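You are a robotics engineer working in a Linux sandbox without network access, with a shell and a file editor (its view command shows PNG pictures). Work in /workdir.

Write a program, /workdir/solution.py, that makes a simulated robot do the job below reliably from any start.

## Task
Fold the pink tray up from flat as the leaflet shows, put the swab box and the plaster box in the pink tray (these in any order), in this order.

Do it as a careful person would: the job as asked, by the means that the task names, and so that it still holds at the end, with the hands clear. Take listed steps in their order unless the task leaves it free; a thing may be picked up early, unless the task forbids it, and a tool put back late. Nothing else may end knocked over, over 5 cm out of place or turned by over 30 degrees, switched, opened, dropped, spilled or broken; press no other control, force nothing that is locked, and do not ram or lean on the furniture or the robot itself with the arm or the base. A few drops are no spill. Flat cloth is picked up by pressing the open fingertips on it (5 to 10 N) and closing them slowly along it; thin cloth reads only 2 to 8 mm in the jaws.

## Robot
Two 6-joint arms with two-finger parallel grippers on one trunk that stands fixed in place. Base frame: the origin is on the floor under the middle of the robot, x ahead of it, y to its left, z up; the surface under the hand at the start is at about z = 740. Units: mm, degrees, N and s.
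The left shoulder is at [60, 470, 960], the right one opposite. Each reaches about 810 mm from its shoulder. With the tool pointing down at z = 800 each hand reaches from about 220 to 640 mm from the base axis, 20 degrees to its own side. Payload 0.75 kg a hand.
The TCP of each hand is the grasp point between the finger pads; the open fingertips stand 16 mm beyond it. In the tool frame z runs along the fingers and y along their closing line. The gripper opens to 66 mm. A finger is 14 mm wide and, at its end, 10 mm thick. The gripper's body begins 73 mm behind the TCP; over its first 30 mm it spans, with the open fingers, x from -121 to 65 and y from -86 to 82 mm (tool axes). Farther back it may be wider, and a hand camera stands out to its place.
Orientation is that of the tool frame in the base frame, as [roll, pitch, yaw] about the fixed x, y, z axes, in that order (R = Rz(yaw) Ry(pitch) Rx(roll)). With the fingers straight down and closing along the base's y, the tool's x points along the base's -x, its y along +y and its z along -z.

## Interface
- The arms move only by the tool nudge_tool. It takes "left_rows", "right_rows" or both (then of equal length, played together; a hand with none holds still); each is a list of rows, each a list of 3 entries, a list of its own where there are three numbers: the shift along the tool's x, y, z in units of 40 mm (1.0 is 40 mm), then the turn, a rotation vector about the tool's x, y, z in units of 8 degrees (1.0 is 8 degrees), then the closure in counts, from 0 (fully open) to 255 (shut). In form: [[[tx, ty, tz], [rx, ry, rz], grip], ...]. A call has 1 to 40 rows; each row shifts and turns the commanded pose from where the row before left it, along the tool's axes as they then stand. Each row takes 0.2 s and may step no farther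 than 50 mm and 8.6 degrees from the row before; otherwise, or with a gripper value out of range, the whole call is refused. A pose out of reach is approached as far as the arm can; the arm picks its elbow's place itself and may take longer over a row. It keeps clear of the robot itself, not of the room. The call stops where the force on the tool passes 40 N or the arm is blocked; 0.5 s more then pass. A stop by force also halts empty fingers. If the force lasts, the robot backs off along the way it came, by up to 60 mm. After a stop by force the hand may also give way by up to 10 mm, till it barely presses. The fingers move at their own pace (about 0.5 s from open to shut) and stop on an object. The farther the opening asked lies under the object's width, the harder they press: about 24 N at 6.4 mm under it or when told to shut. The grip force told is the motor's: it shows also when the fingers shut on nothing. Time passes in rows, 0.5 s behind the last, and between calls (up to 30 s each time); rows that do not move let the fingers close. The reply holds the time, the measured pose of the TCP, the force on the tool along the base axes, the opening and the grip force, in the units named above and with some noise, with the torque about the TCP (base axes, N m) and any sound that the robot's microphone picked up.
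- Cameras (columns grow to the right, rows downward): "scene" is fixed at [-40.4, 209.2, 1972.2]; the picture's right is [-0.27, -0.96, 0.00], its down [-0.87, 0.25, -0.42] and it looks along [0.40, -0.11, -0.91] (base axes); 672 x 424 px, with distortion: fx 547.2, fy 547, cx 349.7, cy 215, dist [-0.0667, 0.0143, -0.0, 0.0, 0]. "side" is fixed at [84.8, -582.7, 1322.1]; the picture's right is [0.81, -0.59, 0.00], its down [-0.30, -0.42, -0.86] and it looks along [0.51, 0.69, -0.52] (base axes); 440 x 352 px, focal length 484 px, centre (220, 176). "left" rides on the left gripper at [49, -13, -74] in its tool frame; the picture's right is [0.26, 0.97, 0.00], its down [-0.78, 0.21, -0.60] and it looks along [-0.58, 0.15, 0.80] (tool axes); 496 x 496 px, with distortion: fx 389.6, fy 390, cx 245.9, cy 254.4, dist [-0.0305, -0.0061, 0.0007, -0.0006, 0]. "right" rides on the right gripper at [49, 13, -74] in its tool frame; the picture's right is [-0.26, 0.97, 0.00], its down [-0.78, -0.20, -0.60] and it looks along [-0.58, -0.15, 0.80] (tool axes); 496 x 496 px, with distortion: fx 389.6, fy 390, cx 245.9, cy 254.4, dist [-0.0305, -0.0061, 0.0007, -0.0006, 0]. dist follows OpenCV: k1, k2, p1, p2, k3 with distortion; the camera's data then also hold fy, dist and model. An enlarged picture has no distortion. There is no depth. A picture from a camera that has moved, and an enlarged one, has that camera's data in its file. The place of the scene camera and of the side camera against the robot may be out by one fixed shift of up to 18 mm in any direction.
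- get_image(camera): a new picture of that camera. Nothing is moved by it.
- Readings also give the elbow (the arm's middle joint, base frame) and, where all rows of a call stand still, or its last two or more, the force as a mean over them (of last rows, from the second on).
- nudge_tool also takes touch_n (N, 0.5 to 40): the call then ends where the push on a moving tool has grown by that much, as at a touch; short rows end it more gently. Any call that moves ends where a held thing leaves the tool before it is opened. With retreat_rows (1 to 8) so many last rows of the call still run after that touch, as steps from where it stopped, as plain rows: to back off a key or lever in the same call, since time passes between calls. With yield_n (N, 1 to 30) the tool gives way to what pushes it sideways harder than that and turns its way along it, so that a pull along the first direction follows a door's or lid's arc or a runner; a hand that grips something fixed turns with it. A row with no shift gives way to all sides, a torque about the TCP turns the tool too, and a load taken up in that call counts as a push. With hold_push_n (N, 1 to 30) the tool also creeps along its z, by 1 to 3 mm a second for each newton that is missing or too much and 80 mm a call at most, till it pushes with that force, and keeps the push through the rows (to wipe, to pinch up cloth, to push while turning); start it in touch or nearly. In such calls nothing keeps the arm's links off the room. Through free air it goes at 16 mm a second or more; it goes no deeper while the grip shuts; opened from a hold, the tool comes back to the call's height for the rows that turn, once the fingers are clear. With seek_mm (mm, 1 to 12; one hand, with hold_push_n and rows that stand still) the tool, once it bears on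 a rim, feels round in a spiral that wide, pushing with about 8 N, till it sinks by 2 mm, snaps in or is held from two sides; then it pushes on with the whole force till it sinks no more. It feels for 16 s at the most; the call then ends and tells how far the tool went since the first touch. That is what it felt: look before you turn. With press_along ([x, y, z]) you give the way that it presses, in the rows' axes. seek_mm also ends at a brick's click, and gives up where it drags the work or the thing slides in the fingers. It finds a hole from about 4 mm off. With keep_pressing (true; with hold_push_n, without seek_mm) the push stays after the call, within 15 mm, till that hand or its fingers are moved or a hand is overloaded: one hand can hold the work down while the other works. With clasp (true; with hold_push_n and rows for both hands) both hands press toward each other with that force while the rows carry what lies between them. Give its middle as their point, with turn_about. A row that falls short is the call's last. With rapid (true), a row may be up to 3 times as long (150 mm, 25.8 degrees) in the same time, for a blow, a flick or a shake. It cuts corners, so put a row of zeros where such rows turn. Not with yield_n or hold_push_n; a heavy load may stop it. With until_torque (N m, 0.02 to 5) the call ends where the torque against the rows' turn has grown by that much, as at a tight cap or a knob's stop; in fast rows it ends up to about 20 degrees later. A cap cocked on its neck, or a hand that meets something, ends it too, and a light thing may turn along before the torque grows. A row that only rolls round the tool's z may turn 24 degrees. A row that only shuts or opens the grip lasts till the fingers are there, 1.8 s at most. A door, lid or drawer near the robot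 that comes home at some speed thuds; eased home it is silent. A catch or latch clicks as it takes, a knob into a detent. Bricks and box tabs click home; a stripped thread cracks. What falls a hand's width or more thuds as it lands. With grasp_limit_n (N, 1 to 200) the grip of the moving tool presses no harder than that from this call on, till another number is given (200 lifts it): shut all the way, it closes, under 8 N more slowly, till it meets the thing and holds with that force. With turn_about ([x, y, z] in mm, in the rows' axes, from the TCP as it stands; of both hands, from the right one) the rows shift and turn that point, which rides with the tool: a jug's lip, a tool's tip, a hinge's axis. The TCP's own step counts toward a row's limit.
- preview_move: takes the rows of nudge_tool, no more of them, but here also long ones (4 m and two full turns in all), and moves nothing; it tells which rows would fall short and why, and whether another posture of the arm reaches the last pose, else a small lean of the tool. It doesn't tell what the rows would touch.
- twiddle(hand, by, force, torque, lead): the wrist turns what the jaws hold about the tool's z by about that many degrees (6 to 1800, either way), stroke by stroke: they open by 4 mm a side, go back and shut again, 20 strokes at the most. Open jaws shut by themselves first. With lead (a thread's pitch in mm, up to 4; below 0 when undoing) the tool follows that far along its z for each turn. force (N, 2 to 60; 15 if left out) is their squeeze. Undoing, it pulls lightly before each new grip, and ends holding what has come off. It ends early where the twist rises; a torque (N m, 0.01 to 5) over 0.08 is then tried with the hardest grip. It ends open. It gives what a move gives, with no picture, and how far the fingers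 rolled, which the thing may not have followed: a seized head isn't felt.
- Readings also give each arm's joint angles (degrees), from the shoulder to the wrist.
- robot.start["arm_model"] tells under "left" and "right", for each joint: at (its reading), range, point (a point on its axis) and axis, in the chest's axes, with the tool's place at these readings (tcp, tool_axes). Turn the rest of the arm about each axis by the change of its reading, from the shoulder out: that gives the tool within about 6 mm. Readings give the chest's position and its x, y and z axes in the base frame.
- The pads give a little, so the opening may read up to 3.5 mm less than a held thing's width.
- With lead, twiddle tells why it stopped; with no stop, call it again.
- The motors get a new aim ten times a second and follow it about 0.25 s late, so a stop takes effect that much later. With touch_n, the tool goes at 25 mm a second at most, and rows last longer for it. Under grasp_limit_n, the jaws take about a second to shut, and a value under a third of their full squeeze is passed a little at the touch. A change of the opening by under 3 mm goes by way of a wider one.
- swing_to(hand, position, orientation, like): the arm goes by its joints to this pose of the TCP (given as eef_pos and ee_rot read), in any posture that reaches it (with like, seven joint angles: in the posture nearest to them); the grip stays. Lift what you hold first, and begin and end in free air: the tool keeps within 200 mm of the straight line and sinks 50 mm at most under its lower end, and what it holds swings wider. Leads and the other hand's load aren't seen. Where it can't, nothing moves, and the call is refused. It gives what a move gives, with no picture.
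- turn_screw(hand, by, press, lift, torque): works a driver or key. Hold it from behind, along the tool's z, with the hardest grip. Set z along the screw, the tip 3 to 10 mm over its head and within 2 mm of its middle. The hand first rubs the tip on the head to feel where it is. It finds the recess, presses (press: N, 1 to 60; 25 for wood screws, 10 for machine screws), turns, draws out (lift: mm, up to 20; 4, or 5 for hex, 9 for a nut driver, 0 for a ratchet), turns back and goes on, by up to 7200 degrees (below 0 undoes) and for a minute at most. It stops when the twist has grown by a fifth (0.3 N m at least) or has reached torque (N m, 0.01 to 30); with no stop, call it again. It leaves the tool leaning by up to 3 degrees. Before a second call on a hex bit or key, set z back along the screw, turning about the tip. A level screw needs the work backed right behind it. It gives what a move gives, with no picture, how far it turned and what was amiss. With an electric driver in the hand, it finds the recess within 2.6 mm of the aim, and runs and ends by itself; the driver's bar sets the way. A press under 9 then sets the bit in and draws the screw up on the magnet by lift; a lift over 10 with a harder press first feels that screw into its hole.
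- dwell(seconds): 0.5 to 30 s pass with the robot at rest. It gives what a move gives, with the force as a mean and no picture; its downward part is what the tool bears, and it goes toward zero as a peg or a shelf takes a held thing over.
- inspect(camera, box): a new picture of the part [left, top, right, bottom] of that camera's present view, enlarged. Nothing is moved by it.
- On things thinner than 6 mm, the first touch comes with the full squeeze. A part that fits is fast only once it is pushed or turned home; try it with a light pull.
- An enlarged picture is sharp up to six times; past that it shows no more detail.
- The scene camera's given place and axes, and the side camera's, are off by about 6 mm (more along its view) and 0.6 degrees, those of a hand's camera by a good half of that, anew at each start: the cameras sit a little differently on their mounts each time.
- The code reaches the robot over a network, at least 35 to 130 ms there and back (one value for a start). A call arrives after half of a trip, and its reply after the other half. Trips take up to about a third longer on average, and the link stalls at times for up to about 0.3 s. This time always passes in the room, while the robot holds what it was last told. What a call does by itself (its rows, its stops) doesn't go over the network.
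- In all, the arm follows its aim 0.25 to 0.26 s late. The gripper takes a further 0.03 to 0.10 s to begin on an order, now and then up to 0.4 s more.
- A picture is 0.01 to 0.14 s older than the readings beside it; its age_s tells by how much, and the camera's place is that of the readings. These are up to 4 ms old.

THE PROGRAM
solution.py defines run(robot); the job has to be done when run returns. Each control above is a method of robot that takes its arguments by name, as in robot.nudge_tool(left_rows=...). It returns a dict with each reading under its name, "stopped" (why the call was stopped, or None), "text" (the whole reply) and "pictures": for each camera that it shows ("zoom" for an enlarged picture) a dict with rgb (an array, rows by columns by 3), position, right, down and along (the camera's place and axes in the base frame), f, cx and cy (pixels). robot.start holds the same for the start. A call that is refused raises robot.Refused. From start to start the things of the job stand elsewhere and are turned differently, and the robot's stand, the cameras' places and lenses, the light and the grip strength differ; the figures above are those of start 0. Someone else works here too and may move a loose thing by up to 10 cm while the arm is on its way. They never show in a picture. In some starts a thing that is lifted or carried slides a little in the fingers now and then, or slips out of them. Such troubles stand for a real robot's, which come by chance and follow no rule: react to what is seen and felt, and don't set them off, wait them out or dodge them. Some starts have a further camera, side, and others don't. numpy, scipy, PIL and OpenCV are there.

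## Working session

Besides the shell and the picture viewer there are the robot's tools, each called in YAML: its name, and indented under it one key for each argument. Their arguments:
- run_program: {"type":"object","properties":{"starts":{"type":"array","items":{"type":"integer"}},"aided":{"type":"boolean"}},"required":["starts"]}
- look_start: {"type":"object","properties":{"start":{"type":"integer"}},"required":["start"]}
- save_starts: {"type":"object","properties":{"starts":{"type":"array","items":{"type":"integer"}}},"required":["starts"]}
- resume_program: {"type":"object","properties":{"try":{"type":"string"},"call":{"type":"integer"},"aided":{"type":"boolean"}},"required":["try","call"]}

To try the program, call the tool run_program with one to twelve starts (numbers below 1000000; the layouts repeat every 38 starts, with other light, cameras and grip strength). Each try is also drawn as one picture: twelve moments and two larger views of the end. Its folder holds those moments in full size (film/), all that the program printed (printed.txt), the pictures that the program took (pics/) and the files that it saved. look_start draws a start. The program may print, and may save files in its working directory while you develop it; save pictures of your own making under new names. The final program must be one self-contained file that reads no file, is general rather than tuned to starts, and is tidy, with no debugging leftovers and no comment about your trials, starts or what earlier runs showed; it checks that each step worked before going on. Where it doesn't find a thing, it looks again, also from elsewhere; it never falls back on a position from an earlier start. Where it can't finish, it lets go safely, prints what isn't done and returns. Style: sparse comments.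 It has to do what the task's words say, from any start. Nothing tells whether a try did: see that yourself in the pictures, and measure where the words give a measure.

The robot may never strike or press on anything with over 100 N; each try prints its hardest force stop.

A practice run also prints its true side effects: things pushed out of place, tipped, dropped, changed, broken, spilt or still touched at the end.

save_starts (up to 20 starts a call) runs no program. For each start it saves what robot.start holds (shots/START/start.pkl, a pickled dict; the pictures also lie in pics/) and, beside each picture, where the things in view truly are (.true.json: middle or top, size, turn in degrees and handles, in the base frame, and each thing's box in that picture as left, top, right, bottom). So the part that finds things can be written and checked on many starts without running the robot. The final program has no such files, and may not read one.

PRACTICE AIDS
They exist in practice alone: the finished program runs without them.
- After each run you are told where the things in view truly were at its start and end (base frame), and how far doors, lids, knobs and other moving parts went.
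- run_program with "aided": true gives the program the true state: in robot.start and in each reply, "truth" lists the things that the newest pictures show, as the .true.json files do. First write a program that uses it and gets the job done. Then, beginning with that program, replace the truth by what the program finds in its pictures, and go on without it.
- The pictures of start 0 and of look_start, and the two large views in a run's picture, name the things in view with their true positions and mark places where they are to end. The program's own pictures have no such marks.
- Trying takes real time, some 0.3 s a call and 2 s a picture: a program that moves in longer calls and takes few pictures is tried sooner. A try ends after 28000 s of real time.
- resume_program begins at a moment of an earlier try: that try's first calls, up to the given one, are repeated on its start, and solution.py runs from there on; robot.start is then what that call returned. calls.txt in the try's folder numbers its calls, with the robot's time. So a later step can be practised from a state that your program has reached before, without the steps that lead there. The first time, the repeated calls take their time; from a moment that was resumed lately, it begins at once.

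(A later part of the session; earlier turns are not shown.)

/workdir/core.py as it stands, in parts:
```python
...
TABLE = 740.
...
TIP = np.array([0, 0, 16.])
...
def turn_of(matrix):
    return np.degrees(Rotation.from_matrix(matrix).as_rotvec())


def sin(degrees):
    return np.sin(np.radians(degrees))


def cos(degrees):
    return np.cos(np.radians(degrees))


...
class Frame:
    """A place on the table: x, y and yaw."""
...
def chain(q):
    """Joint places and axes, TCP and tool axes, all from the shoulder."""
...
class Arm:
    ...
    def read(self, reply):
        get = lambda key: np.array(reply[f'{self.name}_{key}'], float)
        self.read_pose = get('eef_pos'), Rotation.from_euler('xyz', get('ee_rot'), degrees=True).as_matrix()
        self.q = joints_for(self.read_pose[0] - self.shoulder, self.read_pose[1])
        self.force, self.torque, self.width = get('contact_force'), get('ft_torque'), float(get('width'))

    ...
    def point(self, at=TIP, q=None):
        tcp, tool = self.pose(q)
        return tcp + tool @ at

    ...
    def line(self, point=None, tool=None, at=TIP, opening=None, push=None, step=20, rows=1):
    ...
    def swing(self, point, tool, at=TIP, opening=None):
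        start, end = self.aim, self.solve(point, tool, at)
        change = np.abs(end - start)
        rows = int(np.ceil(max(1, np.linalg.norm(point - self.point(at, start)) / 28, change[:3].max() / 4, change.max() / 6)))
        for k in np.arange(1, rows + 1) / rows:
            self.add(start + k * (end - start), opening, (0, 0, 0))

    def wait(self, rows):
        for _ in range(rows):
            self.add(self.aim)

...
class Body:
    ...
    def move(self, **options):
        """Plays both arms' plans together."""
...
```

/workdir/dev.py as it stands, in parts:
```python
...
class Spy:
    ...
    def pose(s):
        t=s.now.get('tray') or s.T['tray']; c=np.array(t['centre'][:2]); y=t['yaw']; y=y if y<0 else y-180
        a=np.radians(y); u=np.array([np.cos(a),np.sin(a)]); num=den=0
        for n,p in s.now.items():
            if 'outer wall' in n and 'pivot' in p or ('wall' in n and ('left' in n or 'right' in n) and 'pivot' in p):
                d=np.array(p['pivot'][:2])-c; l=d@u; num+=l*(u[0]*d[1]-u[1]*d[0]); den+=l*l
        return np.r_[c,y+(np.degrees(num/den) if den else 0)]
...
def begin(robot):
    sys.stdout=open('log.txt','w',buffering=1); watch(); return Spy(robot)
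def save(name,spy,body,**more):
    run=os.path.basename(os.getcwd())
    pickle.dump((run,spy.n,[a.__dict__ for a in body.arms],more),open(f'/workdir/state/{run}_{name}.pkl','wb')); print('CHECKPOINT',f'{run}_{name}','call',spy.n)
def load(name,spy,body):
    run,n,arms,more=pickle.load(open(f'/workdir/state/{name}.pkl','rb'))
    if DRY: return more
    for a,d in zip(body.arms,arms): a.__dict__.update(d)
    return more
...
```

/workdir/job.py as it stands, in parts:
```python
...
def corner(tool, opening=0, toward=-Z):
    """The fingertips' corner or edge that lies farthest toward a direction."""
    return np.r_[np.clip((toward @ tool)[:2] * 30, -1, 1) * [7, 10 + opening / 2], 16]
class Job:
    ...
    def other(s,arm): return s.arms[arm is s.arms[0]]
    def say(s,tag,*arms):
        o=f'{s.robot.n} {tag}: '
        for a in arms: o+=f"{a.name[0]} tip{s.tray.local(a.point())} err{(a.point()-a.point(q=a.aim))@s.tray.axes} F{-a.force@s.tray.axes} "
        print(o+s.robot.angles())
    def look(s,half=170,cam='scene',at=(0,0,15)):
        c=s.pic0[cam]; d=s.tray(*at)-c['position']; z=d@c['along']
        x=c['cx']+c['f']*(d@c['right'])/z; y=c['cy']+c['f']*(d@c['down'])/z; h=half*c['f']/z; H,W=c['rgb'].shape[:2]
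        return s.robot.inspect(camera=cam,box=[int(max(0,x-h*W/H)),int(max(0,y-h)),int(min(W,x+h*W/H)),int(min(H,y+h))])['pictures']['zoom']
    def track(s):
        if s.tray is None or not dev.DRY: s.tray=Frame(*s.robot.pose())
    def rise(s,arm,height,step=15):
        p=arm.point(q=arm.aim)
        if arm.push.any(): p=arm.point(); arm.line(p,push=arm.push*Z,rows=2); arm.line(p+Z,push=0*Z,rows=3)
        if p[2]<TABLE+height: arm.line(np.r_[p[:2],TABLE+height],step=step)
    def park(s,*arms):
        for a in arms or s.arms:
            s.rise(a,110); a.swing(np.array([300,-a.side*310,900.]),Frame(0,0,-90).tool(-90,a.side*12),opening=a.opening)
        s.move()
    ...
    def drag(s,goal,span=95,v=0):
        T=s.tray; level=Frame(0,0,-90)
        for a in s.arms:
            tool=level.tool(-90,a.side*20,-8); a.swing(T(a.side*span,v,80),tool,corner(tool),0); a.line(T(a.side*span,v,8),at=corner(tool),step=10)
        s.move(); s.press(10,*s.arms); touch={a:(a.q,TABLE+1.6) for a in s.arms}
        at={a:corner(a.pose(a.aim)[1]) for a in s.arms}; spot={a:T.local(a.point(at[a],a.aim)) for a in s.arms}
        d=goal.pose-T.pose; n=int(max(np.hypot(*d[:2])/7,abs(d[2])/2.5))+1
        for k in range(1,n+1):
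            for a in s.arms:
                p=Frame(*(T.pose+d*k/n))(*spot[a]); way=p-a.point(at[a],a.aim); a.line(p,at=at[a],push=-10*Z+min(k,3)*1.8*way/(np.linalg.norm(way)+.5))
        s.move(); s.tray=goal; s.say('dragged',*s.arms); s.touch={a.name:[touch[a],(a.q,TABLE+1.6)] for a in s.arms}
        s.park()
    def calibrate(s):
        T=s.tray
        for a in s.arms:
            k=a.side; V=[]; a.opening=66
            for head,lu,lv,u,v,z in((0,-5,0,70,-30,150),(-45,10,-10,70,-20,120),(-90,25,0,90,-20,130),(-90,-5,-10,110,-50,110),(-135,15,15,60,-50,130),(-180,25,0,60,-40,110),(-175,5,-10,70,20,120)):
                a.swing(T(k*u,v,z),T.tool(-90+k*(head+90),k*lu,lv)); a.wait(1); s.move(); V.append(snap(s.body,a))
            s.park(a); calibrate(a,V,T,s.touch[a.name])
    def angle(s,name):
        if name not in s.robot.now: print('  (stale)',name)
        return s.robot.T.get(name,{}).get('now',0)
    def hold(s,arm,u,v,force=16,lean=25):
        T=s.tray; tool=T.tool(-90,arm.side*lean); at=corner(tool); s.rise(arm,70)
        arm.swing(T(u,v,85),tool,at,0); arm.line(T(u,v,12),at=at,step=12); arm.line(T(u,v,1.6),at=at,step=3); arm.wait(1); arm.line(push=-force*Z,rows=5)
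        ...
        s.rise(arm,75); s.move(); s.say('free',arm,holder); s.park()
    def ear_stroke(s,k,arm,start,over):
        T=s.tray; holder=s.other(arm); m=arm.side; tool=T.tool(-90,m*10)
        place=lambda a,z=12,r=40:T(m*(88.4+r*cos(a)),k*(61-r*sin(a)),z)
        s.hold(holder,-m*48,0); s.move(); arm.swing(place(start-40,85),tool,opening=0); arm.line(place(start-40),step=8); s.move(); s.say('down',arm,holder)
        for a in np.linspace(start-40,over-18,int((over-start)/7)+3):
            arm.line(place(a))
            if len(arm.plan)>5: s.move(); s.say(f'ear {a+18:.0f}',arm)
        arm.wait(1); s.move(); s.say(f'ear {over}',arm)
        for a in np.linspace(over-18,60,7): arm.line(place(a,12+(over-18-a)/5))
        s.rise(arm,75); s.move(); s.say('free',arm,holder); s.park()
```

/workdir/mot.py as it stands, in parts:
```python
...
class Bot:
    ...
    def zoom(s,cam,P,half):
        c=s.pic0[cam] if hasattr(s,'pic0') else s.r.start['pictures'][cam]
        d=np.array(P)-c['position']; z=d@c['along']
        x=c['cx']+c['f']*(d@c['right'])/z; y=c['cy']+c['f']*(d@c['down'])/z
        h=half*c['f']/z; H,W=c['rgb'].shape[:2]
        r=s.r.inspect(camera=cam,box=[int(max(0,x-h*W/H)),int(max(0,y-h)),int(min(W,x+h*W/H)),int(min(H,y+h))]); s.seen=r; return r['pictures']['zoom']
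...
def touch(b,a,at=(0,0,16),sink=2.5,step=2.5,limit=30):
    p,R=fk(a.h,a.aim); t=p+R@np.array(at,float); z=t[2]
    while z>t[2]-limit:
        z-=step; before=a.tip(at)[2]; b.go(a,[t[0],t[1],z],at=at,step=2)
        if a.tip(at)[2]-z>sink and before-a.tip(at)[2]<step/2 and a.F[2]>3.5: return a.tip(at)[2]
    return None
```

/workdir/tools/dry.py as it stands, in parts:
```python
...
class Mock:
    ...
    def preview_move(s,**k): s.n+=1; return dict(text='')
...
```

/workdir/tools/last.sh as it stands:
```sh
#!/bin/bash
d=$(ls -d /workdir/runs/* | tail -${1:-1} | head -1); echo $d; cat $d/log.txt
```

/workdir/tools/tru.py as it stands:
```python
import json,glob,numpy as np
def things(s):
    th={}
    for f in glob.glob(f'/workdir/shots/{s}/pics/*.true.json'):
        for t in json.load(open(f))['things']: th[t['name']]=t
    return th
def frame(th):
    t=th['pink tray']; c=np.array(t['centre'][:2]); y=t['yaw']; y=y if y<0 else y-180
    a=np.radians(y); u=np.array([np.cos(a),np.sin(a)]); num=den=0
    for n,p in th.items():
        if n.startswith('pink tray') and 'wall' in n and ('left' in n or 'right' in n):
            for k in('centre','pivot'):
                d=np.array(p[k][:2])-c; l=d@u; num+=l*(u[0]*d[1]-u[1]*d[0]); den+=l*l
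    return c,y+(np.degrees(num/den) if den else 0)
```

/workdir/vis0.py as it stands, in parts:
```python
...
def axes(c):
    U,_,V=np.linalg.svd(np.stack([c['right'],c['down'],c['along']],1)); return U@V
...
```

```bash
cd /workdir && cat > solution.py <<'E'
import sys; sys.path.insert(0,'/workdir')
import dev,re
from job import *
def run(robot):
    robot=dev.begin(robot); J=Job(robot); J.pic0=dev.load('023_start0_cal',robot,J.body)['pic0']; L,R=J.arms; s=J
    T=Frame(0,0,-90)
    for arm in L,R:
      m=arm.side
      for u in (35,110):
        for lu in (12,22):
          o=f'{arm.name} u{u} lu{lu}:'
          for lean in (0,5,10,15,20):
            tool=T.tool(-90-m*90,m*lu,lean); p,Rr=chain(arm.command)[2:]; p=p+arm.shoulder
            rows=[]
            for x in range(290,160,-5):
                q=T(m*u,x,-5)-tool@TIP; rows.append([((q-p)@Rr/40).tolist(),(turn_of(Rr.T@tool)/8).tolist(),255]); p,Rr=q,tool
            t=robot.preview_move(**{arm.name+'_rows':rows})['text']; k=re.findall(r'rows? (\d+)',t)
            if lean==0 and lu==12 and u==35: print(t[:300])
            o+=f' {lean}:{295-5*int(k[0]) if k else None}'
          print(o)
    try:
      J.tray=Frame(345,0,-97); J.look(); J.track(); J.drag(Frame(365,0,-90)); J.look(); J.track(); J.say('dragged'); dev.save('d',robot,J.body,pic0=J.pic0)
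      for arm,name,o2,r,opening in((L,'front wall',(0,-1),108.2,0),(R,'right inner wall',(1,0),188.8,50),(L,'back wall',(0,1),108.2,0),(R,'front wall',(0,-1),108.2,0)):
          T=J.tray; m=arm.side; H=s.other(arm); long=o2[0]==0
          tool=T.tool(-90+m*90,-m*15); at=corner(tool); h=(-m*15,-o2[1]*40) if long else (0,0)
          H.swing(T(*h,85),tool,at,0); H.line(T(*h,12),at=at,step=12); H.line(T(*h,1.6),at=at,step=3); H.wait(1); H.line(push=-22*Z,rows=6); s.move()
          first=True
          for lean,lu,P in((-7,12,5),(-12,12,5),(-18,12,5),(-3,22,3)):
              J.track(); T=J.tray; out=T.axes@np.r_[o2,0]; o3=np.array(o2)
              tool=T.tool(-90-m*90,m*lu,lean*o2[1]) if long else T.tool(-90,m*lean,-(lu-12))
              at=corner(tool,opening,-out*.5-Z); low=(corner(tool,opening)-at)@tool[2]
              e=T(*(o3*r+(m*35*long,0)),-low)
              if first: s.rise(arm,70); arm.swing(e+8*out+70*Z,tool,at,opening); first=False
              arm.line(e+7*out+10*Z,tool,at,step=12); arm.line(e+5*out-.5*Z,at=at,step=3); arm.wait(1); s.move()
              z0=arm.point(at)[2]-e[2]; o=f'{arm.name} {name} lean{lean} lu{lu} P{P} z0={z0:.1f}: '
              arm.line(e-.5*Z,at=at,step=2,push=-P*out); arm.wait(1); s.move(); o+=f'{(arm.point(at)-e)@out:.0f} F{arm.force@out:.0f}'
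              for h in range(2,20,2):
                  arm.line(e+h*Z,at=at,rows=2); s.move(); d=arm.point(at)-e; a=robot.now.get(name,{}).get('now',-9)+(0 if long else sum(robot.now.get(arm.name+n,{}).get('now',0) for n in(' outer wall',' wall top')))
                  if a>2.5 or d[2]-z0>5: break
              print(o,f'h{h} [{d@out:.0f} {d[2]-z0:.1f} F{arm.force@out:.0f} a{a:.1f}]',robot.pose()-T.pose)
              arm.line(e+9*out+12*Z,at=at,push=0*Z,step=4); s.move()
              if robot.now.get(name,{}).get('now',0)>.5:
                  arm.line(e-8*out+14*Z,at=at,step=6); arm.line(e-8*out,at=at,step=4,push=-5*Z); arm.line(e-8*out+14*Z,at=at,step=6,push=0*Z); arm.line(e+9*out+12*Z,at=at); s.move(); s.say('flattened')
          s.park()
    except Trouble as e: print('TROUBLE',e)
E
python tools/dry.py 0 2>&1 | tail -2
```

```text
call 139: hands 23 plate 43
dry run ended;
```

resume_program:
  try: "023_start0"
  call: 39
  aided: true

```text
start 0: the program ran to its end; ended at 77 s after 45 calls; force stops 1, the hardest at 40 N; side effects: st tray right side is still touched; st tray left side is still touched; picture: runs/029_start0/film.png
truly, at the start (base frame, mm): pink tray middle [391.0, 92.0, 741.0], turned -112.0 degrees; swab box middle [544.0, 10.0, 758.0], turned 144.0 degrees; pink tray inside top [394.0, 90.0, 742.0], turned -112.0 degrees; plaster box middle [542.0, -135.0, 758.0], turned -24.0 degrees; sale burst middle [479.0, 375.0, 812.0], turned -90.0 degrees; pink tray left inner wall middle [454.0, 245.0, 741.0], turned to 0.0 degrees (shut 90.0, open 0.0); pink tray left wall top middle [444.0, 221.0, 741.0], turned to 0.0 degrees (shut 90.0, open 0.0); pink tray left outer wall middle [434.0, 197.0, 741.0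], turned to 0.0 degrees (shut 90.0, open 0.0); pink tray left front ear middle [358.0, 230.0, 741.0], turned to 0.0 degrees (shut 90.0, open 0.0); pink tray left back ear middle [511.0, 166.0, 741.0], turned to 0.0 degrees (shut 90.0, open 0.0); figure two tile middle [286.0, 403.0, 776.0], turned -90.0 degrees; pink tray front wall middle [312.0, 124.0, 741.0], turned to 0.0 degrees (shut 90.0, open 0.0); pink tray right inner wall middle [327.0, -62.0, 741.0], turned to 0.0 degrees (shut 90.0, open 0.0); pink tray back wall middle [469.0, 59.0, 741.0], turned to -0.0 degrees (shut 90.0, open 0.0); pink tray right wall top middle [337.0, -38.0, 741.0], turned to 0.0 degrees (shut 90.0, open 0.0); pink tray right outer wall middle [347.0, -14.0, 741.0], turned to 0.0 degrees (shut 90.0, open 0.0)
truly, at the end (base frame, mm): pink tray middle [353.0, 3.0, 741.0], turned -95.0 degrees; swab box middle [544.0, 10.0, 758.0], turned 144.0 degrees; pink tray inside top [357.0, 3.0, 742.0], turned -95.0 degrees; plaster box middle [542.0, -135.0, 758.0], turned -24.0 degrees; pink tray left outer wall middle [363.0, 117.0, 741.0], turned to 0.0 degrees (shut 90.0, open 0.0); pink tray right outer wall middle [343.0, -111.0, 741.0], turned to -0.0 degrees (shut 90.0, open 0.0); pink tray left wall top middle [365.0, 143.0, 741.0], turned to 0.2 degrees (shut 90.0, open 0.0); pink tray right wall top middle [341.0, -137.0, 741.0], turned to 0.9 degrees (shut 90.0, open 0.0); pink tray left inner wall middle [367.0, 168.0, 741.0], turned to 0.1 degrees (shut 90.0, open 0.0); pink tray right inner wall middle [338.0, -162.0, 741.0], turned to 0.1 degrees (shut 90.0, open 0.0); pink tray left back ear middle [446.0, 110.0, 741.0], turned to 0.1 degrees (shut 90.0, open 0.0);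 pink tray right back ear middle [425.0, -119.0, 741.0], turned to 0.2 degrees (shut 90.0, open 0.0); pink tray left front ear middle [280.0, 125.0, 742.0], turned to 0.5 degrees (shut 90.0, open 0.0); pink tray right front ear middle [260.0, -104.0, 742.0], turned to 0.3 degrees (shut 90.0, open 0.0); pink tray back wall middle [437.0, -5.0, 741.0], turned to 0.3 degrees (shut 90.0, open 0.0); pink tray front wall middle [269.0, 10.0, 741.0], turned to 1.2 degrees (shut 90.0, open 0.0)
truly, parts that move: pink tray left inner wall turns from 90 (shut) to 0 (open) degrees: 0 at the start, 0 to 0.1 on the way, 0.1 at the end; pink tray left wall top turns from 90 (shut) to 0 (open) degrees: 0 at the start, 0 to 0.2 on the way, 0.2 at the end; pink tray left outer wall turns from 90 (shut) to 0 (open) degrees: 0 at the start, 0 to 0.1 on the way, 0 at the end; pink tray left front ear turns from 90 (shut) to 0 (open) degrees: 0 at the start, 0 to 0.5 on the way, 0.5 at the end; pink tray left back ear turns from 90 (shut) to 0 (open) degrees: 0 at the start, 0 to 0.1 on the way, 0.1 at the end; pink tray front wall turns from 90 (shut) to 0 (open) degrees: 0 at the start, 0 to 1.2 on the way, 1.2 at the end; pink tray right inner wall turns from 90 (shut) to 0 (open) degrees: 0 at the start, 0 to 0.1 on the way, 0.1 at the end; pink tray back wall turns from 90 (shut) to 0 (open) degrees: -0 at the start, -0 to 0.3 on the way, 0.3 at the end
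```

```bash
cd /workdir && tools/last.sh | cut -c1-200
```

```text
/workdir/runs/029_start0
left hand would fall short: row 8, 9, 10, 11, 12, 13, 14, 15, 16, 17, 18, 19, 20, 21, 22, 23, 24, 25, 26 (row 8: the arm would meet the robot's body; short by 3.0 mm and 0.0 degrees; no clear posture 
left u35 lu12: 0:255 5:240 10:230 15:215 20:210
left u35 lu22: 0:255 5:240 10:230 15:220 20:210
left u110 lu12: 0:255 5:240 10:230 15:215 20:210
left u110 lu22: 0:255 5:245 10:230 15:220 20:215
right hand would fall short: row 8, 9, 10, 11, 12, 13, 14, 15, 16, 17, 18, 19, 20, 21, 22, 23, 24, 25, 26 (row 8: the arm would meet the robot's body; short by 4.0 mm and 0.0 degrees; no clear posture
right u35 lu12: 0:255 5:240 10:230 15:215 20:210
right u35 lu22: 0:255 5:245 10:230 15:225 20:215
right u110 lu12: 0:255 5:240 10:230 15:215 20:210
right u110 lu22: 0:255 5:245 10:230 15:225 20:215
43 press: l tip[-87.6   3.9   6.1] err[-1.  -3.8 -3.9] F[-1.8 -1.1 -6.2] r tip[87.3  3.5  5.9] err[ 2.2 -2.  -3.7] F[-1.  -1.1 -7.2] [345.    5.  -96.7] z0 t0 | 
44 press: l tip[-87.6   4.2   5.1] err[-1.  -3.6 -0.6] F[  4.6   3.3 -15.9] r tip[87.1  3.8  5.1] err[ 2.  -1.7 -0.3] F[ -4.3   2.3 -15.2] [345.    5.  -96.5] z0 t0 | 
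TEXT 45 stops so far: 1, the hardest at 40 N / stopped in row 3 (right hand): the force on the tool passed its limit at 40 N (the readings are from after the stop); the commanded pose is now the measu
TROUBLE a move was cut short (stopped in row 3 (right hand): the force on the tool passed its limit at 40 N (the readings are from after the stop); the commanded pose is now the measured one)
```

```bash
cd /workdir
python - <<'E'
s=open('job.py').read()
a=s.index("        d=goal.pose-T.pose; n="); b=s.index("    def calibrate(s)")
s=s[:a]+'''        d=goal.pose-T.pose; n=int(max(np.linalg.norm(goal(*p)-T(*p)) for p in spot.values())/6)+1; load={a:10 for a in s.arms}; o=''
        for k in np.r_[.2,.5,1:n+1]:
            for a in s.arms:
                p=Frame(*(T.pose+d*k/n))(*spot[a]); way=p-a.point(at[a],a.aim); load[a]+=np.clip(.5*(13-a.force[2]),-5,3)
                a.line(p,at=at[a],push=-load[a]*Z+min(k+.5,1.5)*4*way/(np.linalg.norm(way)+.2),rows=2)
            s.move(); o+=' '+'/'.join(f'{a.force[2]:.0f}' for a in s.arms)
        print('drag',o,[round(v) for v in load.values()])
        s.tray=goal; s.say('dragged',*s.arms); s.touch={a.name:[touch[a],(a.q,TABLE+1.6)] for a in s.arms}
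        s.park()
'''+s[b:]
a=s.index("    def hold(s,arm"); b=s.index("    def ear_stroke")
s=s[:a]+'''    def hold(s,arm,u,v,force=18,lean=18,across=True):
        T=s.tray; tool=T.tool(-90-across*arm.side*90,arm.side*lean); at=corner(tool); s.rise(arm,70)
        arm.swing(T(u,v,85),tool,at,0); arm.line(T(u,v,12),at=at,step=12); arm.line(T(u,v,1.6),at=at,step=3); arm.wait(1); arm.line(push=-force*Z,rows=5)
    def lift_edge(s,arm,edge,start,end,tool,at,preload=5):
        """edge(a): point and direction of the free edge"""
        T=s.tray; p,d=edge(start); out=d*[1,1,0]/np.hypot(*d[:2]); height=p[2]-TABLE; below=Z*min(height+.5,16)
        arm.line(p-below+7*out+10*Z,tool,at,step=12)
        arm.line(p-below+5*out,at=at,step=3); arm.wait(1); s.move(); s.say('down',arm)
        arm.line(p-below,at=at,step=2,push=-preload*d); arm.wait(1); s.move(); s.say('preload',arm)
        for a in np.r_[start+np.arange(1,14,1.2),np.arange(start+16,end,4),end]:
            p,d=edge(a); arm.line(p-below,at=at,push=-preload*d*np.clip((80-a)/40,0,1))
            if len(arm.plan)>10: s.move(); s.say(f'lift {a:.0f}',arm)
        arm.wait(1); s.move(); s.say(f'lift {a:.0f}',arm)
        return below
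    def wall_stroke(s,k,arm,start,over):
        T=s.tray; holder=s.other(arm); m=arm.side; u=m*32; out=k*T.axes[:,1]
        tool=T.tool(-90-m*90,m*14,-k*(4 if k>0 else 12)); at=corner(tool,0,-out-Z)
        edge=lambda a,r=47.2:(T(u,k*(61+r*cos(a)),.8+r*sin(a)),cos(a)*out+sin(a)*Z)
        s.hold(holder,-m*(15 if start<12 else 35),-k*35); s.move(); arm.swing(edge(start)[0]*[1,1,0]+6*out+(TABLE+75)*Z,tool,at,0); s.move(); s.say('held',holder,arm)
        if start<12:
            s.lift_edge(arm,edge,start,60,tool,at)
            arm.line(edge(45,58)[0],at=at,push=0*Z,step=5)
        else:
            s.lift_edge(arm,edge,start,max(start+18,90),tool,at)
            for a in np.linspace(95,over,9): arm.line(edge(a,33)[0]+.8*edge(a-90)[1],T.tool(-90-m*90,m*14,k*(a-110)/6),at=at)
            arm.wait(1); s.move(); s.say(f'fold {over}',arm)
            for a in np.linspace(over,75,6): arm.line(edge(a,33+(over-a)/4)[0],at=at)
        s.rise(arm,75); s.move(); s.say('free',arm,holder); s.park()
'''+s[b:]
s=s.replace("s.hold(holder,-m*48,0)","s.hold(holder,-m*40,0)")
open('job.py','w').write(s)
E
cat > solution.py <<'E'
import sys; sys.path.insert(0,'/workdir')
import dev
from job import *
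def run(robot):
    robot=dev.begin(robot); J=Job(robot); J.pic0=dev.load('023_start0_cal',robot,J.body)['pic0']; L,R=J.arms
    J.tray=Frame(345,0,-97)
    try:
        J.look(); J.track(); J.drag(Frame(362,0,-90)); J.look(); J.track(); J.say('dragged')
        for k,n in((1,'back wall'),(-1,'front wall')):
            over=140; a=0
            for i in range(5):
                if dev.DRY: a=(0,25,75,88)[i]
                if a>83: break
                if a>60: over+=87-a
                J.wall_stroke(k,R,a,over); a=J.angle(n); J.look(); J.track(); J.say('parked')
        dev.save('walls',robot,J.body,pic0=J.pic0)
        for arm in R,L:
          for k,n in((1,'back'),(-1,'front')):
            over=140; a=0
            for i in range(4):
                if dev.DRY: a=(0,75,88)[i]
                if a>85: break
                if a>50: over+=92-a
                J.ear_stroke(k,arm,a,over); a=J.angle(f'{arm.name} {n} ear'); J.look(); J.track(); J.say('parked')
        dev.save('ears',robot,J.body,pic0=J.pic0)
    except Trouble as e: print('TROUBLE',e)
E
python tools/dry.py 0 2>&1 | awk '$4<20 || $6<5 || /ended/'
```

```text
call 50: hands 17 plate 47
call 51: hands 15 plate 64
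call 89: hands 16 plate 131
call 90: hands 16 plate 131
call 106: hands 16 plate 102
call 107: hands 16 plate 102
call 123: hands 16 plate 131
call 124: hands 16 plate 131
call 140: hands 16 plate 102
call 141: hands 16 plate 102
dry run ended;
```

resume_program:
  try: "023_start0"
  call: 39
  aided: true

```text
start 0: the program ran to its end; ended at 519 s after 145 calls; force stops 1, the hardest at 40 N; side effects: st tray is still touched; st tray right front ear is still touched; picture: runs/030_start0/film.png
truly, at the start (base frame, mm): pink tray middle [391.0, 92.0, 741.0], turned -112.0 degrees; swab box middle [544.0, 10.0, 758.0], turned 144.0 degrees; pink tray inside top [394.0, 90.0, 742.0], turned -112.0 degrees; plaster box middle [542.0, -135.0, 758.0], turned -24.0 degrees; sale burst middle [479.0, 375.0, 812.0], turned -90.0 degrees; pink tray left inner wall middle [454.0, 245.0, 741.0], turned to 0.0 degrees (shut 90.0, open 0.0); pink tray left wall top middle [444.0, 221.0, 741.0], turned to 0.0 degrees (shut 90.0, open 0.0); pink tray left outer wall middle [434.0, 197.0, 741.0], turned to 0.0 degrees (shut 90.0, open 0.0); pink tray left front ear middle [358.0, 230.0, 741.0], turned to 0.0 degrees (shut 90.0, open 0.0); pink tray left back ear middle [511.0, 166.0, 741.0], turned to 0.0 degrees (shut 90.0, open 0.0); figure two tile middle [286.0, 403.0, 776.0], turned -90.0 degrees; pink tray front wall middle [312.0, 124.0, 741.0], turned to 0.0 degrees (shut 90.0, open 0.0); pink tray right inner wall middle [327.0, -62.0, 741.0], turned to 0.0 degrees (shut 90.0, open 0.0); pink tray back wall middle [469.0, 59.0, 741.0], turned to -0.0 degrees (shut 90.0, open 0.0); pink tray right wall top middle [337.0, -38.0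, 741.0], turned to 0.0 degrees (shut 90.0, open 0.0); pink tray right outer wall middle [347.0, -14.0, 741.0], turned to 0.0 degrees (shut 90.0, open 0.0)
truly, at the end (base frame, mm): pink tray middle [387.0, 5.0, 741.0], turned -86.0 degrees; swab box middle [544.0, 10.0, 758.0], turned 144.0 degrees; pink tray inside top [391.0, 6.0, 742.0], turned -86.0 degrees; plaster box middle [542.0, -135.0, 758.0], turned -24.0 degrees; pink tray right front ear middle [343.0, -112.0, 762.0], turned to 16.2 degrees (shut 90.0, open 0.0); pink tray front wall middle [329.0, 2.0, 764.0], turned to 95.3 degrees (shut 90.0, open 0.0); pink tray right outer wall middle [394.0, -109.0, 741.0], turned to 0.0 degrees (shut 90.0, open 0.0); pink tray right wall top middle [396.0, -135.0, 741.0], turned to 1.2 degrees (shut 90.0, open 0.0); pink tray right inner wall middle [398.0, -160.0, 742.0], turned to 0.0 degrees (shut 90.0, open 0.0); pink tray back wall middle [452.0, 10.0, 764.0], turned to 80.6 degrees (shut 90.0, open 0.0); pink tray left outer wall middle [380.0, 120.0, 741.0], turned to 0.5 degrees (shut 90.0, open 0.0); pink tray left front ear middle [315.0, 115.0, 764.0], turned to -14.1 degrees (shut 90.0, open 0.0); pink tray right back ear middle [431.0, -81.0, 767.0], turned to 87.7 degrees (shut 90.0, open 0.0); pink tray left wall top middle [378.0, 145.0, 741.0], turned to 0.1 degrees (shut 90.0, open 0.0); pink tray left back ear middle [451.0, 124.0, 762.0], turned to -15.3 degrees (shut 90.0, open 0.0); pink tray left inner wall middle [377.0, 171.0, 742.0], turned to 0.1 degrees (shut 90.0, open 0.0)
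truly, parts that move: pink tray left inner wall turns from 90 (shut) to 0 (open) degrees: 0 at the start, 0 to 0.1 on the way, 0.1 at the end; pink tray left wall top turns from 90 (shut) to 0 (open) degrees: 0 at the start, 0 to 0.2 on the way, 0.1 at the end; pink tray left outer wall turns from 90 (shut) to 0 (open) degrees: 0 at the start, 0 to 0.5 on the way, 0.5 at the end; pink tray left front ear turns from 90 (shut) to 0 (open) degrees: 0 at the start, -26.6 to 0.3 on the way, -14.1 at the end; pink tray left back ear turns from 90 (shut) to 0 (open) degrees: 0 at the start, -30 to 0.1 on the way, -15.3 at the end; pink tray front wall turns from 90 (shut) to 0 (open) degrees: 0 at the start, 0 to 150.1 on the way, 95.3 at the end; pink tray right inner wall turns from 90 (shut) to 0 (open) degrees: 0 at the start, 0 to 0.1 on the way, 0 at the end; pink tray back wall turns from 90 (shut) to 0 (open) degrees: -0 at the start, -0 to 151.5 on the way, 80.6 at the end
```

```bash
cd /workdir && tools/last.sh | grep -v -e held -e stale | sed 's/z0 t0 //; s/  */ /g' | cut -c1-190 | head -90
```

```text
/workdir/runs/030_start0
3 press: l tip[-87.9 4.5 6.3] err[-1.3 -3.3 -4.1] F[-2.3 -2.4 -5.3] r tip[87. 3.4 5.9] err[ 1.9 -2.1 -3.1] F[ 1.1 1. -7.7] [345. 5. -96.5] | 
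4 press: l tip[-88.2 4.8 5. ] err[-1.6 -3. -0.9] F[ 2.3 2.1 -12.1] r tip[87.1 3.4 5.3] err[ 1.9 -2.1 -0.2] F[ -3.3 1.1 -15.1] [345. 5. -96.4] | 
drag 16/13 12/15 13/9 10/13 9/18 10/11 12/12 [14, 9]
11 dragged: l tip[-88.9 7.3 4.7] err[-3.2 0.5 -1.2] F[ 5.5 3.9 -12.3] r tip[86.5 4.4 5.2] err[ 0.6 -2.2 -0.3] F[ -3.4 8.9 -11.6] [360. 3. -93.1] | 
13 dragged: [359. 5. -93.] | 
16 down: r tip[ 25.7 124.6 3.8] err[0.3 1.5 1.9] F[ -5. 1.9 -15.9] [360. 3. -93.] | 
17 preload: r tip[ 25.6 122.7 4.7] err[0.3 4.6 2.9] F[ 3.7 -9.7 -3.1] [360. 3. -93.] | 
18 lift 13: r tip[ 27. 115.7 4.4] err[ 1.7 -1.2 -8.1] F[ 5.3 -10.2 2.2] [359. 3. -93.6] | 
19 lift 56: r tip[ 32.2 103.1 30.5] err[ 6.9 5.8 -10.5] F[ 5. -10.4 2. ] [355. 1. -95.6] | BW=34
20 lift 60: r tip[ 32.1 101.5 32.9] err[ 6.8 7. -9.8] F[ 3.9 -10.8 2.1] [355. 1. -95.6] | BW=38
21 free: r tip[ 28.8 110.7 64.4] err[ 3.5 -1.2 -10.6] F[-0.6 1. 2. ] l tip[ -7.3 -35.8 5. ] err[ 1. -0.9 1.2] F[ -1.7 1.2 -20.9] [355. 1. -95.6] | BW=14
23 parked: [354. 3. -95.6] | 
26 down: r tip[ 24.8 123.3 3.9] err[-0.5 1.6 2. ] F[ -3.3 0.2 -15.8] [355. 1. -95.6] | BW=14
27 preload: r tip[ 24.9 123.1 4.4] err[-0.4 6.4 2.5] F[ 2. -8.5 -6.3] [355. 1. -95.6] | BW=14
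28 lift 27: r tip[ 27.6 113.7 5.3] err[ 2.3 0.8 -6.5] F[ 5.5 -9.7 1.1] [353. 0. -96.6] | BW=15
29 lift 70: r tip[29.3 96.4 30.4] err[ 4. 9.3 -4.5] F[ 4.7 -8.7 0.2] [352. 0. -97.3] | BW=53
30 lift 90: r tip[28.8 82.6 37.8] err[ 3.5 11.7 0.1] F[ 1.9 -5.9 -0.9] [352. 0. -97.3] | BW=72
31 fold 140: r tip[25.9 51.6 26. ] err[0.8 5.4 2.6] F[-4.2 2.9 -5. ] [352. 0. -97.3] | BW=126
32 free: r tip[27.3 79.9 68.4] err[ 2.2 -3.9 -6.6] F[-0.4 1.2 2.1] l tip[-27.9 -35.1 5. ] err[ 0.4 -0.1 1.2] F[ 0.7 1.4 -22.8] [352. 0. -97.3] | BW=64
34 parked: [351. 1. -97.3] | 
37 down: r tip[24.1 95.2 27.4] err[-1.2 -1.1 -2.3] F[ 0.2 -1.3 -0.8] [352. -1. -97.2] | BW=64
38 preload: r tip[26.6 87.8 20.7] err[ 1.3 -3.5 -9.1] F[ 3.9 -3.2 -2.2] [352. -1. -97.2] | BW=72
39 lift 77: r tip[27.2 82. 26.5] err[ 1.9 0.8 -6.7] F[ 5.3 -5.2 2.9] [352. -1. -97.2] | BW=80
40 lift 90: r tip[27.8 71.8 28.6] err[ 2.4 0.9 -5.8] F[ 4.8 -4.3 1.9] [352. -1. -97.2] | BW=93
41 fold 162.6: r tip[27.1 46.7 20. ] err[2.1 6.9 8.3] F[ -9.9 2.2 -10.5] [352. -1. -97.2] | BW=144 LBE=-10 RBE=-10
42 free: r tip[26.5 84.1 70.1] err[ 1.4 -1.1 -4.9] F[-0.4 0.3 2.5] l tip[-28.9 -33.7 5.1] err[-0.6 1.3 1.3] F[ 2.5 2. -23.6] [352. -1. -97.2] | BW=75 LBE=-2 RBE=-2
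44 parked: [351. 1. -97.3] | 
47 down: r tip[25.5 87.5 30. ] err[ 0.1 -0.8 -2.8] F[ 1.1 -1. -0.8] [352. -2. -97.2] | BW=75 LBE=-2 RBE=-2
48 preload: r tip[27.9 78.7 22.3] err[ 2.6 -4.5 -10.5] F[ 3.3 -4.5 -3.2] [352. -2. -97.2] | BW=85 LBE=-2 RBE=-2
49 lift 87: r tip[26.5 73.5 30.4] err[ 1.2 -0.2 -3.9] F[ 5. -4.4 2.9] [352. -2. -97.2] | BW=90 LBE=-2 RBE=-2
50 lift 93: r tip[27. 70.2 31.7] err[ 1.6 1.6 -2.6] F[ 5.4 -3.9 3.4] [352. -2. -97.2] | BW=95 LBE=-2 RBE=-2
51 fold 174.8: r tip[24.9 46.8 17.4] err[-0.1 8.6 12.9] F[-11.4 2. -15.5] [352. -2. -97.2] | BW=147 LBE=-19 RBE=-19
52 free: r tip[27.4 85. 69.9] err[ 2.4 -0.9 -5.1] F[-1. 0.2 2.9] l tip[-29.4 -31.8 5. ] err[-1.1 3.2 1.2] F[ -0.5 -0.4 -23.2] [352. -2. -97.2] | BW=81 LBE=-8 RBE=-8
54 parked: [352. -1. -97.1] | 
57 down: r tip[24.6 82.7 32. ] err[-0.7 -0.9 -1.7] F[ 0.8 -1.5 -1.5] [353. -2. -97.1] | BW=80 LBE=-8 RBE=-8
58 preload: r tip[26.8 76.4 26. ] err[ 1.5 -2.2 -7.7] F[ 1.3 -1.3 -1.7] [353. -2. -97.1] | BW=87 LBE=-8 RBE=-8
59 lift 92: r tip[25.7 70.5 30.8] err[ 0.3 1.6 -3.6] F[ 4.7 -3.3 2.4] [353. -2. -97.1] | BW=94 LBE=-8 RBE=-8
60 lift 99: r tip[26. 65.3 31.5] err[ 0.7 1.5 -2.4] F[ 5.4 -4.5 2.3] [353. -2. -97.] | BW=104 LBE=-8 RBE=-8
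61 fold 181.20000000000002: r tip[22.5 43.9 16.5] err[-2.5 6. 15.9] F[-11.2 3.6 -17.1] [353. -2. -97.1] | BW=152 LBE=-30 RBE=-30
62 free: r tip[25.8 85.4 74.4] err[ 0.7 -1. -0.6] F[ 0.8 -1. 2.4] l tip[-28.8 -32.5 5.1] err[-0.5 2.4 1.3] F[ -1.8 -2.1 -22.4] [353. -2. -97.1] | BW=85 LBE=-16 RBE=-16
64 parked: [353. -1. -97.1] | 
67 down: r tip[ 26. -123.4 5. ] err[ 0.5 -0.6 1.7] F[-10.4 4.2 -11.9] [354. -3. -97.1] | BW=85 LBE=-16 RBE=-16
68 preload: r tip[ 23.8 -114.7 5. ] err[-1.7 3.1 1.8] F[-4.4 8. -3.8] [354. -3. -97.1] | BW=85 LBE=-16 RBE=-16
69 lift 13: r tip[ 24.7 -114. 11.4] err[-0.8 2.6 -2.4] F[2.7 5.2 3.7] [354. -3. -96.9] | BW=85 FW=8 LBE=-16 RBE=-16
70 lift 56: r tip[ 28.2 -92.2 39. ] err[ 2.6 4.8 -3.4] F[-0.4 0.9 1.2] [355. -4. -96.6] | BW=85 FW=5 LBE=-16 RBE=-16
71 lift 60: r tip[ 27.7 -90.4 40.9] err[ 2.2 3.9 -3.3] F[-0.2 1. 2.3] [355. -4. -96.6] | BW=85 FW=5 LBE=-16 RBE=-16
72 free: r tip[ 26.1 -112.7 73.2] err[ 0.6 -1.1 -1.8] F[ 0.1 -0.4 2.1] l tip[-8.2 38.3 5.2] err[0.1 3.2 1.4] F[ -0.4 -1. -22.1] [354. -4. -96.6] | BW=85 FW=5 LBE=-16 RBE=-16
74 parked: [354. -3. -96.6] | 
77 down: r tip[ 26.1 -123.2 4.9] err[ 0.6 -0.5 1.7] F[-13.5 5.4 -11.2] [357. -7. -96.6] | BW=85 FW=5 LBE=-16 RBE=-16
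78 preload: r tip[ 24.8 -115.9 4.9] err[-0.7 1.8 1.6] F[-3.6 7.2 -5.5] [357. -7. -96.6] | BW=85 FW=5 LBE=-16 RBE=-16
79 lift 18: r tip[ 25.5 -112.8 10.3] err[ 0. 2.8 -3.4] F[3.4 3.4 3.8] [357. -7. -96.4] | BW=85 FW=11 LBE=-16 RBE=-16
80 lift 60: r tip[ 27.9 -100. 33.6] err[ 2.4 -5.8 -6.6] F[-1.7 6.9 2.2] [357. -7. -96.2] | BW=85 FW=42 LBE=-16 RBE=-16
81 lift 60: r tip[ 27.8 -99.3 34.5] err[ 2.3 -5.1 -5.7] F[-2. 5. 0.7] [357. -7. -96.2] | BW=85 FW=44 LBE=-16 RBE=-16
82 free: r tip[ 26.6 -110.1 70.6] err[ 1.1 1.6 -4.4] F[-0.9 -0.4 1.7] l tip[-8.5 37.6 5.1] err[-0.2 2.5 1.3] F[ 1.3 0.3 -22.4] [357. -7. -96.2] | BW=85 FW=18 LBE=-16 RBE=-16
84 parked: [357. -6. -96.] | 
87 down: r tip[ 24.8 -120.3 4.8] err[-0.7 0.2 1.5] F[-11.4 4.7 -10.4] [357. -8. -96.1] | BW=85 FW=18 LBE=-16 RBE=-16
88 preload: r tip[ 24.2 -118.2 4.9] err[-1.3 -2.7 1.7] F[-6.3 9.9 -9.2] [357. -8. -96.1] | BW=85 FW=18 LBE=-16 RBE=-16
89 lift 31: r tip[ 27.3 -111.5 9.5] err[ 1.8 -0.4 -3.5] F[0.1 4.6 1.2] [359. -9. -95.] | BW=85 FW=24 LBE=-16 RBE=-16
90 lift 74: r tip[ 27.7 -92.2 30.2] err[ 2.2 -8.6 -3.7] F[-5.9 8.6 -5. ] [360. -9. -94.7] | BW=85 FW=59 LBE=-16 RBE=-16
91 lift 90: r tip[ 25.9 -73.5 35.5] err[ 0.4 -2.9 -0.2] F[-4.2 3.6 -4.5] [360. -9. -94.7] | BW=85 FW=86 LBE=-16 RBE=-16
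92 fold 140: r tip[ 24.6 -49.1 22.6] err[-0.6 -2.8 -0.9] F[-0.5 1.5 -3.5] [360. -9. -94.7] | BW=85 FW=132 LBE=-16 RBE=-16
93 free: r tip[ 28.2 -83.1 71.4] err[ 3. 0.7 -3.6] F[-1.1 -0.1 1.6] l tip[-29.5 37.3 5.1] err[-1.2 2.3 1.3] F[ 2.8 2.9 -23.8] [360. -9. -94.8] | BW=85 FW=68 LBE=-16 RBE=-16
95 parked: [359. -8. -94.6] | 
98 down: r tip[ 26.7 -93.6 30. ] err[ 1.2 -0.1 -2.3] F[-2.3 1.2 -1.3] [360. -10. -94.7] | BW=85 FW=68 LBE=-16 RBE=-16
99 preload: r tip[ 28.8 -87.3 27.6] err[ 3.3 1.1 -4.6] F[-3.5 2.8 -1.4] [360. -10. -94.7] | BW=85 FW=73 LBE=-16 RBE=-16
100 lift 81: r tip[ 27. -79.8 32.2] err[ 1.5 -1.6 -2.9] F[-3.2 2.7 -0.5] [360. -10. -94.7] | BW=85 FW=82 LBE=-16 RBE=-16
101 lift 90: r tip[ 27.4 -72.7 33.5] err[ 1.9 -2.1 -2.3] F[-4.3 2.8 -0.6] [360. -10. -94.7] | BW=85 FW=90 LBE=-16 RBE=-16
102 fold 159.2: r tip[ 24.4 -44.4 16.5] err[-0.7 -4. 2.9] F[ -9.1 5.5 -14. ] [361. -10. -94.7] | BW=85 FW=146 LBE=-16 LFE=-16 RBE=-16 RFE=-16
103 free: r tip[ 25.5 -84.7 74.3] err[ 0.3 0.3 -0.7] F[ 1.8 -0.8 2.5] l tip[-28. 37.3 5.3] err[0.3 2.3 1.5] F[ -0.1 0.7 -24.4] [361. -10. -94.7] | BW=85 FW=77 LBE=-16 LFE=-6 RBE=-16 RFE=-6
105 parked: [360. -9. -94.6] | LFE=-6 RFE=-6
108 down: r tip[ 27.2 -86.6 32.1] err[ 1.7 -0.1 -2.4] F[-2.4 1.2 -1.2] [362. -11. -94.6] | BW=85 FW=76 LBE=-16 LFE=-6 RBE=-16 RFE=-6
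109 preload: r tip[ 28.7 -81.6 28.8] err[ 3.2 -0.1 -5.7] F[-4.5 3.3 -1.8] [362. -11. -94.6] | BW=85 FW=80 LBE=-16 LFE=-6 RBE=-16 RFE=-6
110 lift 88: r tip[ 26.4 -73.2 33.1] err[ 0.9 -1.3 -2.7] F[-4. 2.6 -0.3] [362. -11. -94.6] | BW=85 FW=90 LBE=-16 LFE=-6 RBE=-16 RFE=-6
111 lift 95: r tip[ 26.7 -68.3 33. ] err[ 1.2 -1.6 -2.6] F[-3.3 3.4 -0.2] [362. -11. -94.6] | BW=85 FW=96 LBE=-16 LFE=-6 RBE=-16 RFE=-6
112 fold 169.5: r tip[ 23.7 -43.7 13.4] err[-1.3 -5. 5.9] F[-10.9 9.4 -17.8] [364. -10. -94.9] | BW=85 FW=150 LBE=-16 LFE=-27 RBE=-16 RFE=-27
113 free: r tip[ 25.8 -86.7 70.3] err[ 0.7 -1. -4.7] F[ 1.3 -0.3 1.7] l tip[-30.4 39.4 4.9] err[-2.1 4.4 1.1] F[ 1.3 -0.3 -23. ] [364. -10. -94.9] | BW=85 FW=82 LBE=-16 LFE=-14 RBE=-16 RFE=-
115 parked: [364. -9. -94.9] | LFE=-14 RFE=-14
CHECKPOINT 030_start0_walls call 115
117 down: r tip[118.9 84.5 11.3] err[-0.2 -2.2 -0.7] F[-1.6 -0.8 -3.7] l tip[-33.5 1.2 5.1] err[-0.3 1.1 1.3] F[ 2.4 1.3 -24.2] [365. -11. -94.8] | BW=84 FW=82 LBE=-16 LFE=-14 RBE=-15 RFE=-1
118 ear 15: r tip[129.2 63.7 8.4] err[ 0.8 0.5 -3.6] F[ 3.4 -5.2 2.8] [365. -11. -94.8] | BW=90 FW=82 LBE=-16 LFE=-14 RBE=16 RFE=-14
119 ear 59: r tip[119.6 37.5 12.5] err[1. 2.8 0.5] F[ 2.7 -4.4 1.3] [364. -11. -95.4] | BW=92 FW=82 LBE=-16 LFE=-14 RBE=58 RFE=-14 RWT=1
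120 ear 103: r tip[93.4 21.7 11.1] err[ 1.7 0.6 -0.9] F[-4.7 2.5 -1.1] [364. -11. -95.4] | BW=89 FW=82 LBE=-16 LFE=-14 RBE=106 RFE=-14 RWT=1
121 ear 140: r tip[69.3 27.4 10.7] err[ 2. 0.4 -1.3] F[-4.6 3. -1.9] [364. -11. -95.4] | BW=85 FW=82 LBE=-16 LFE=-14 RBE=139 RFE=-14 RWT=1
122 free: r tip[110.2 25. 73. ] err[ 1.7 -1.4 -2. ] F[-0.9 -1.2 1.7] l tip[-33.2 0.8 5.1] err[0.1 0.7 1.3] F[ 1.4 1.7 -24. ] [364. -11. -95.4] | BW=80 FW=82 LBE=-16 LFE=-14 RBE=72 RFE=-14 RW
124 parked: [363. -10. -95.3] | LFE=-14 RFE=-14 RWT=1
126 down: r tip[121.5 42.1 12.3] err[-1. 2.1 0.3] F[ 0.8 -1.3 -1.3] l tip[-34.5 2.4 5. ] err[-1.2 2.4 1.2] F[ 0.8 1. -23.2] [364. -11. -95.3] | BW=80 FW=82 LBE=-15 LFE=-14 RBE=72 RFE=-14 RWT
127 ear 89: r tip[101.2 25. 11.5] err[-0.1 1.9 -0.5] F[-2.9 3.1 -1.6] [364. -11. -95.3] | BW=80 FW=82 LBE=-15 LFE=-14 RBE=90 RFE=-14 RWT=1
128 ear 137: r tip[70.8 26.4 10.8] err[ 1.5 0.6 -1.2] F[-4.4 2.6 -0.6] [364. -11. -95.3] | BW=82 FW=82 LBE=-15 LFE=-14 RBE=134 RFE=-14 RWT=1
129 ear 160.3: r tip[58. 36.2 10.1] err[ 1.2 -0.3 -1.9] F[-3.2 3.2 -2. ] [364. -11. -95.3] | BW=80 FW=82 LBE=-15 LFE=-14 RBE=154 RFE=-14 RWT=1
```

```bash
cd /workdir && tools/last.sh | grep -v -e held -e stale | sed 's/z0 t0 //; s/  */ /g; s/L.E=-1[0-9] //g' | cut -c1-190 | tail -n +91; python - <<'E'
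from PIL import Image
import numpy as np,glob
f=sorted(glob.glob('/workdir/runs/030_start0/pics/*zoom.png'))[-1]; g=lambda i:Image.fromarray((255*(np.array(i)/255.)**.6).astype(np.uint8))
a=g(Image.open(f).convert('RGB')); print(a.size); a.resize((1008,636),Image.BICUBIC).save('/workdir/view/a.png')
E
```

```text
130 free: r tip[109.7 26.5 72.6] err[ 1.3 0.2 -2.4] F[-0.1 1. 1.7] l tip[-34.5 2.4 5. ] err[-1.2 2.4 1.2] F[ 0.4 -0.5 -23. ] [364. -11. -95.3] | BW=77 FW=82 RBE=81 RFE=-14 RWT=1
132 parked: [364. -10. -95.3] | RFE=-14 RWT=1
134 down: r tip[118.6 35.6 10.5] err[-0. 0.9 -1.5] F[-1.2 0.6 -1.9] l tip[-34.1 0.8 5. ] err[-0.8 0.8 1.3] F[ 0.2 2.4 -23.8] [364. -11. -95.2] | BW=77 FW=82 RBE=81 RFE=-14 RWT=1
135 ear 99: r tip[94.9 22.2 12.2] err[0.3 0.7 0.2] F[-4.2 2.8 -1.2] [364. -11. -95.2] | BW=80 FW=82 RBE=99 RFE=-14 RWT=1
136 ear 147: r tip[64.3 29.6 10.8] err[ 1.1 -0.4 -1.2] F[-4.5 3.3 -0.8] [364. -11. -95.2] | BW=83 FW=82 RBE=143 RFE=-14 RWT=1
137 ear 171.20000000000002: r tip[53.6 42. 10.1] err[ 0.8 -0.9 -1.9] F[-4.4 3.2 -1.1] [364. -11. -95.2] | BW=79 FW=82 RBE=164 RFE=-14 RWT=1
138 free: r tip[111.3 26.4 70. ] err[ 2.9 0.1 -4.9] F[-0.7 -0.4 2. ] l tip[-34.1 0.8 5.1] err[-0.8 0.8 1.3] F[ 1.3 1.8 -22.9] [364. -11. -95.2] | BW=81 FW=82 RBE=88 RFE=-14 RWT=1
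140 parked: [364. -10. -95.2] | RFE=-14 RWT=1
142 down: r tip[118.5 -83. 12.4] err[-0.5 3.7 0.4] F[ 1.7 -0.3 -1.6] l tip[-32.4 -0.3 5.1] err[ 0.9 -0.3 1.3] F[ -1. 0.3 -25.9] [365. -12. -95.1] | BW=81 FW=82 RBE=88 RFE=-14 RWT=1
143 ear 15: r tip[129.9 -62.9 11.6] err[ 1.5 0.3 -0.4] F[-3.1 1.9 -1.5] [365. -12. -95.1] | BW=81 FW=87 RBE=88 RFE=14 RWT=1
144 ear 59: r tip[127.1 -40. 9. ] err[ 8.5 -5.3 -3. ] F[-15.5 11.6 -10.6] [371. -10. -92.] | BW=81 FW=97 RBE=88 RFE=22 ROW=-1 RWT=2
TEXT 145 stops so far: 1, the hardest at 40 N / stopped in row 6 (right hand): the force on the tool passed its limit at 40 N (the readings are from after the stop); the commanded pose is no
TROUBLE a move was cut short (stopped in row 6 (right hand): the force on the tool passed its limit at 40 N (the readings are from after the stop); the commanded pose is now the measured one
(672, 422)
```

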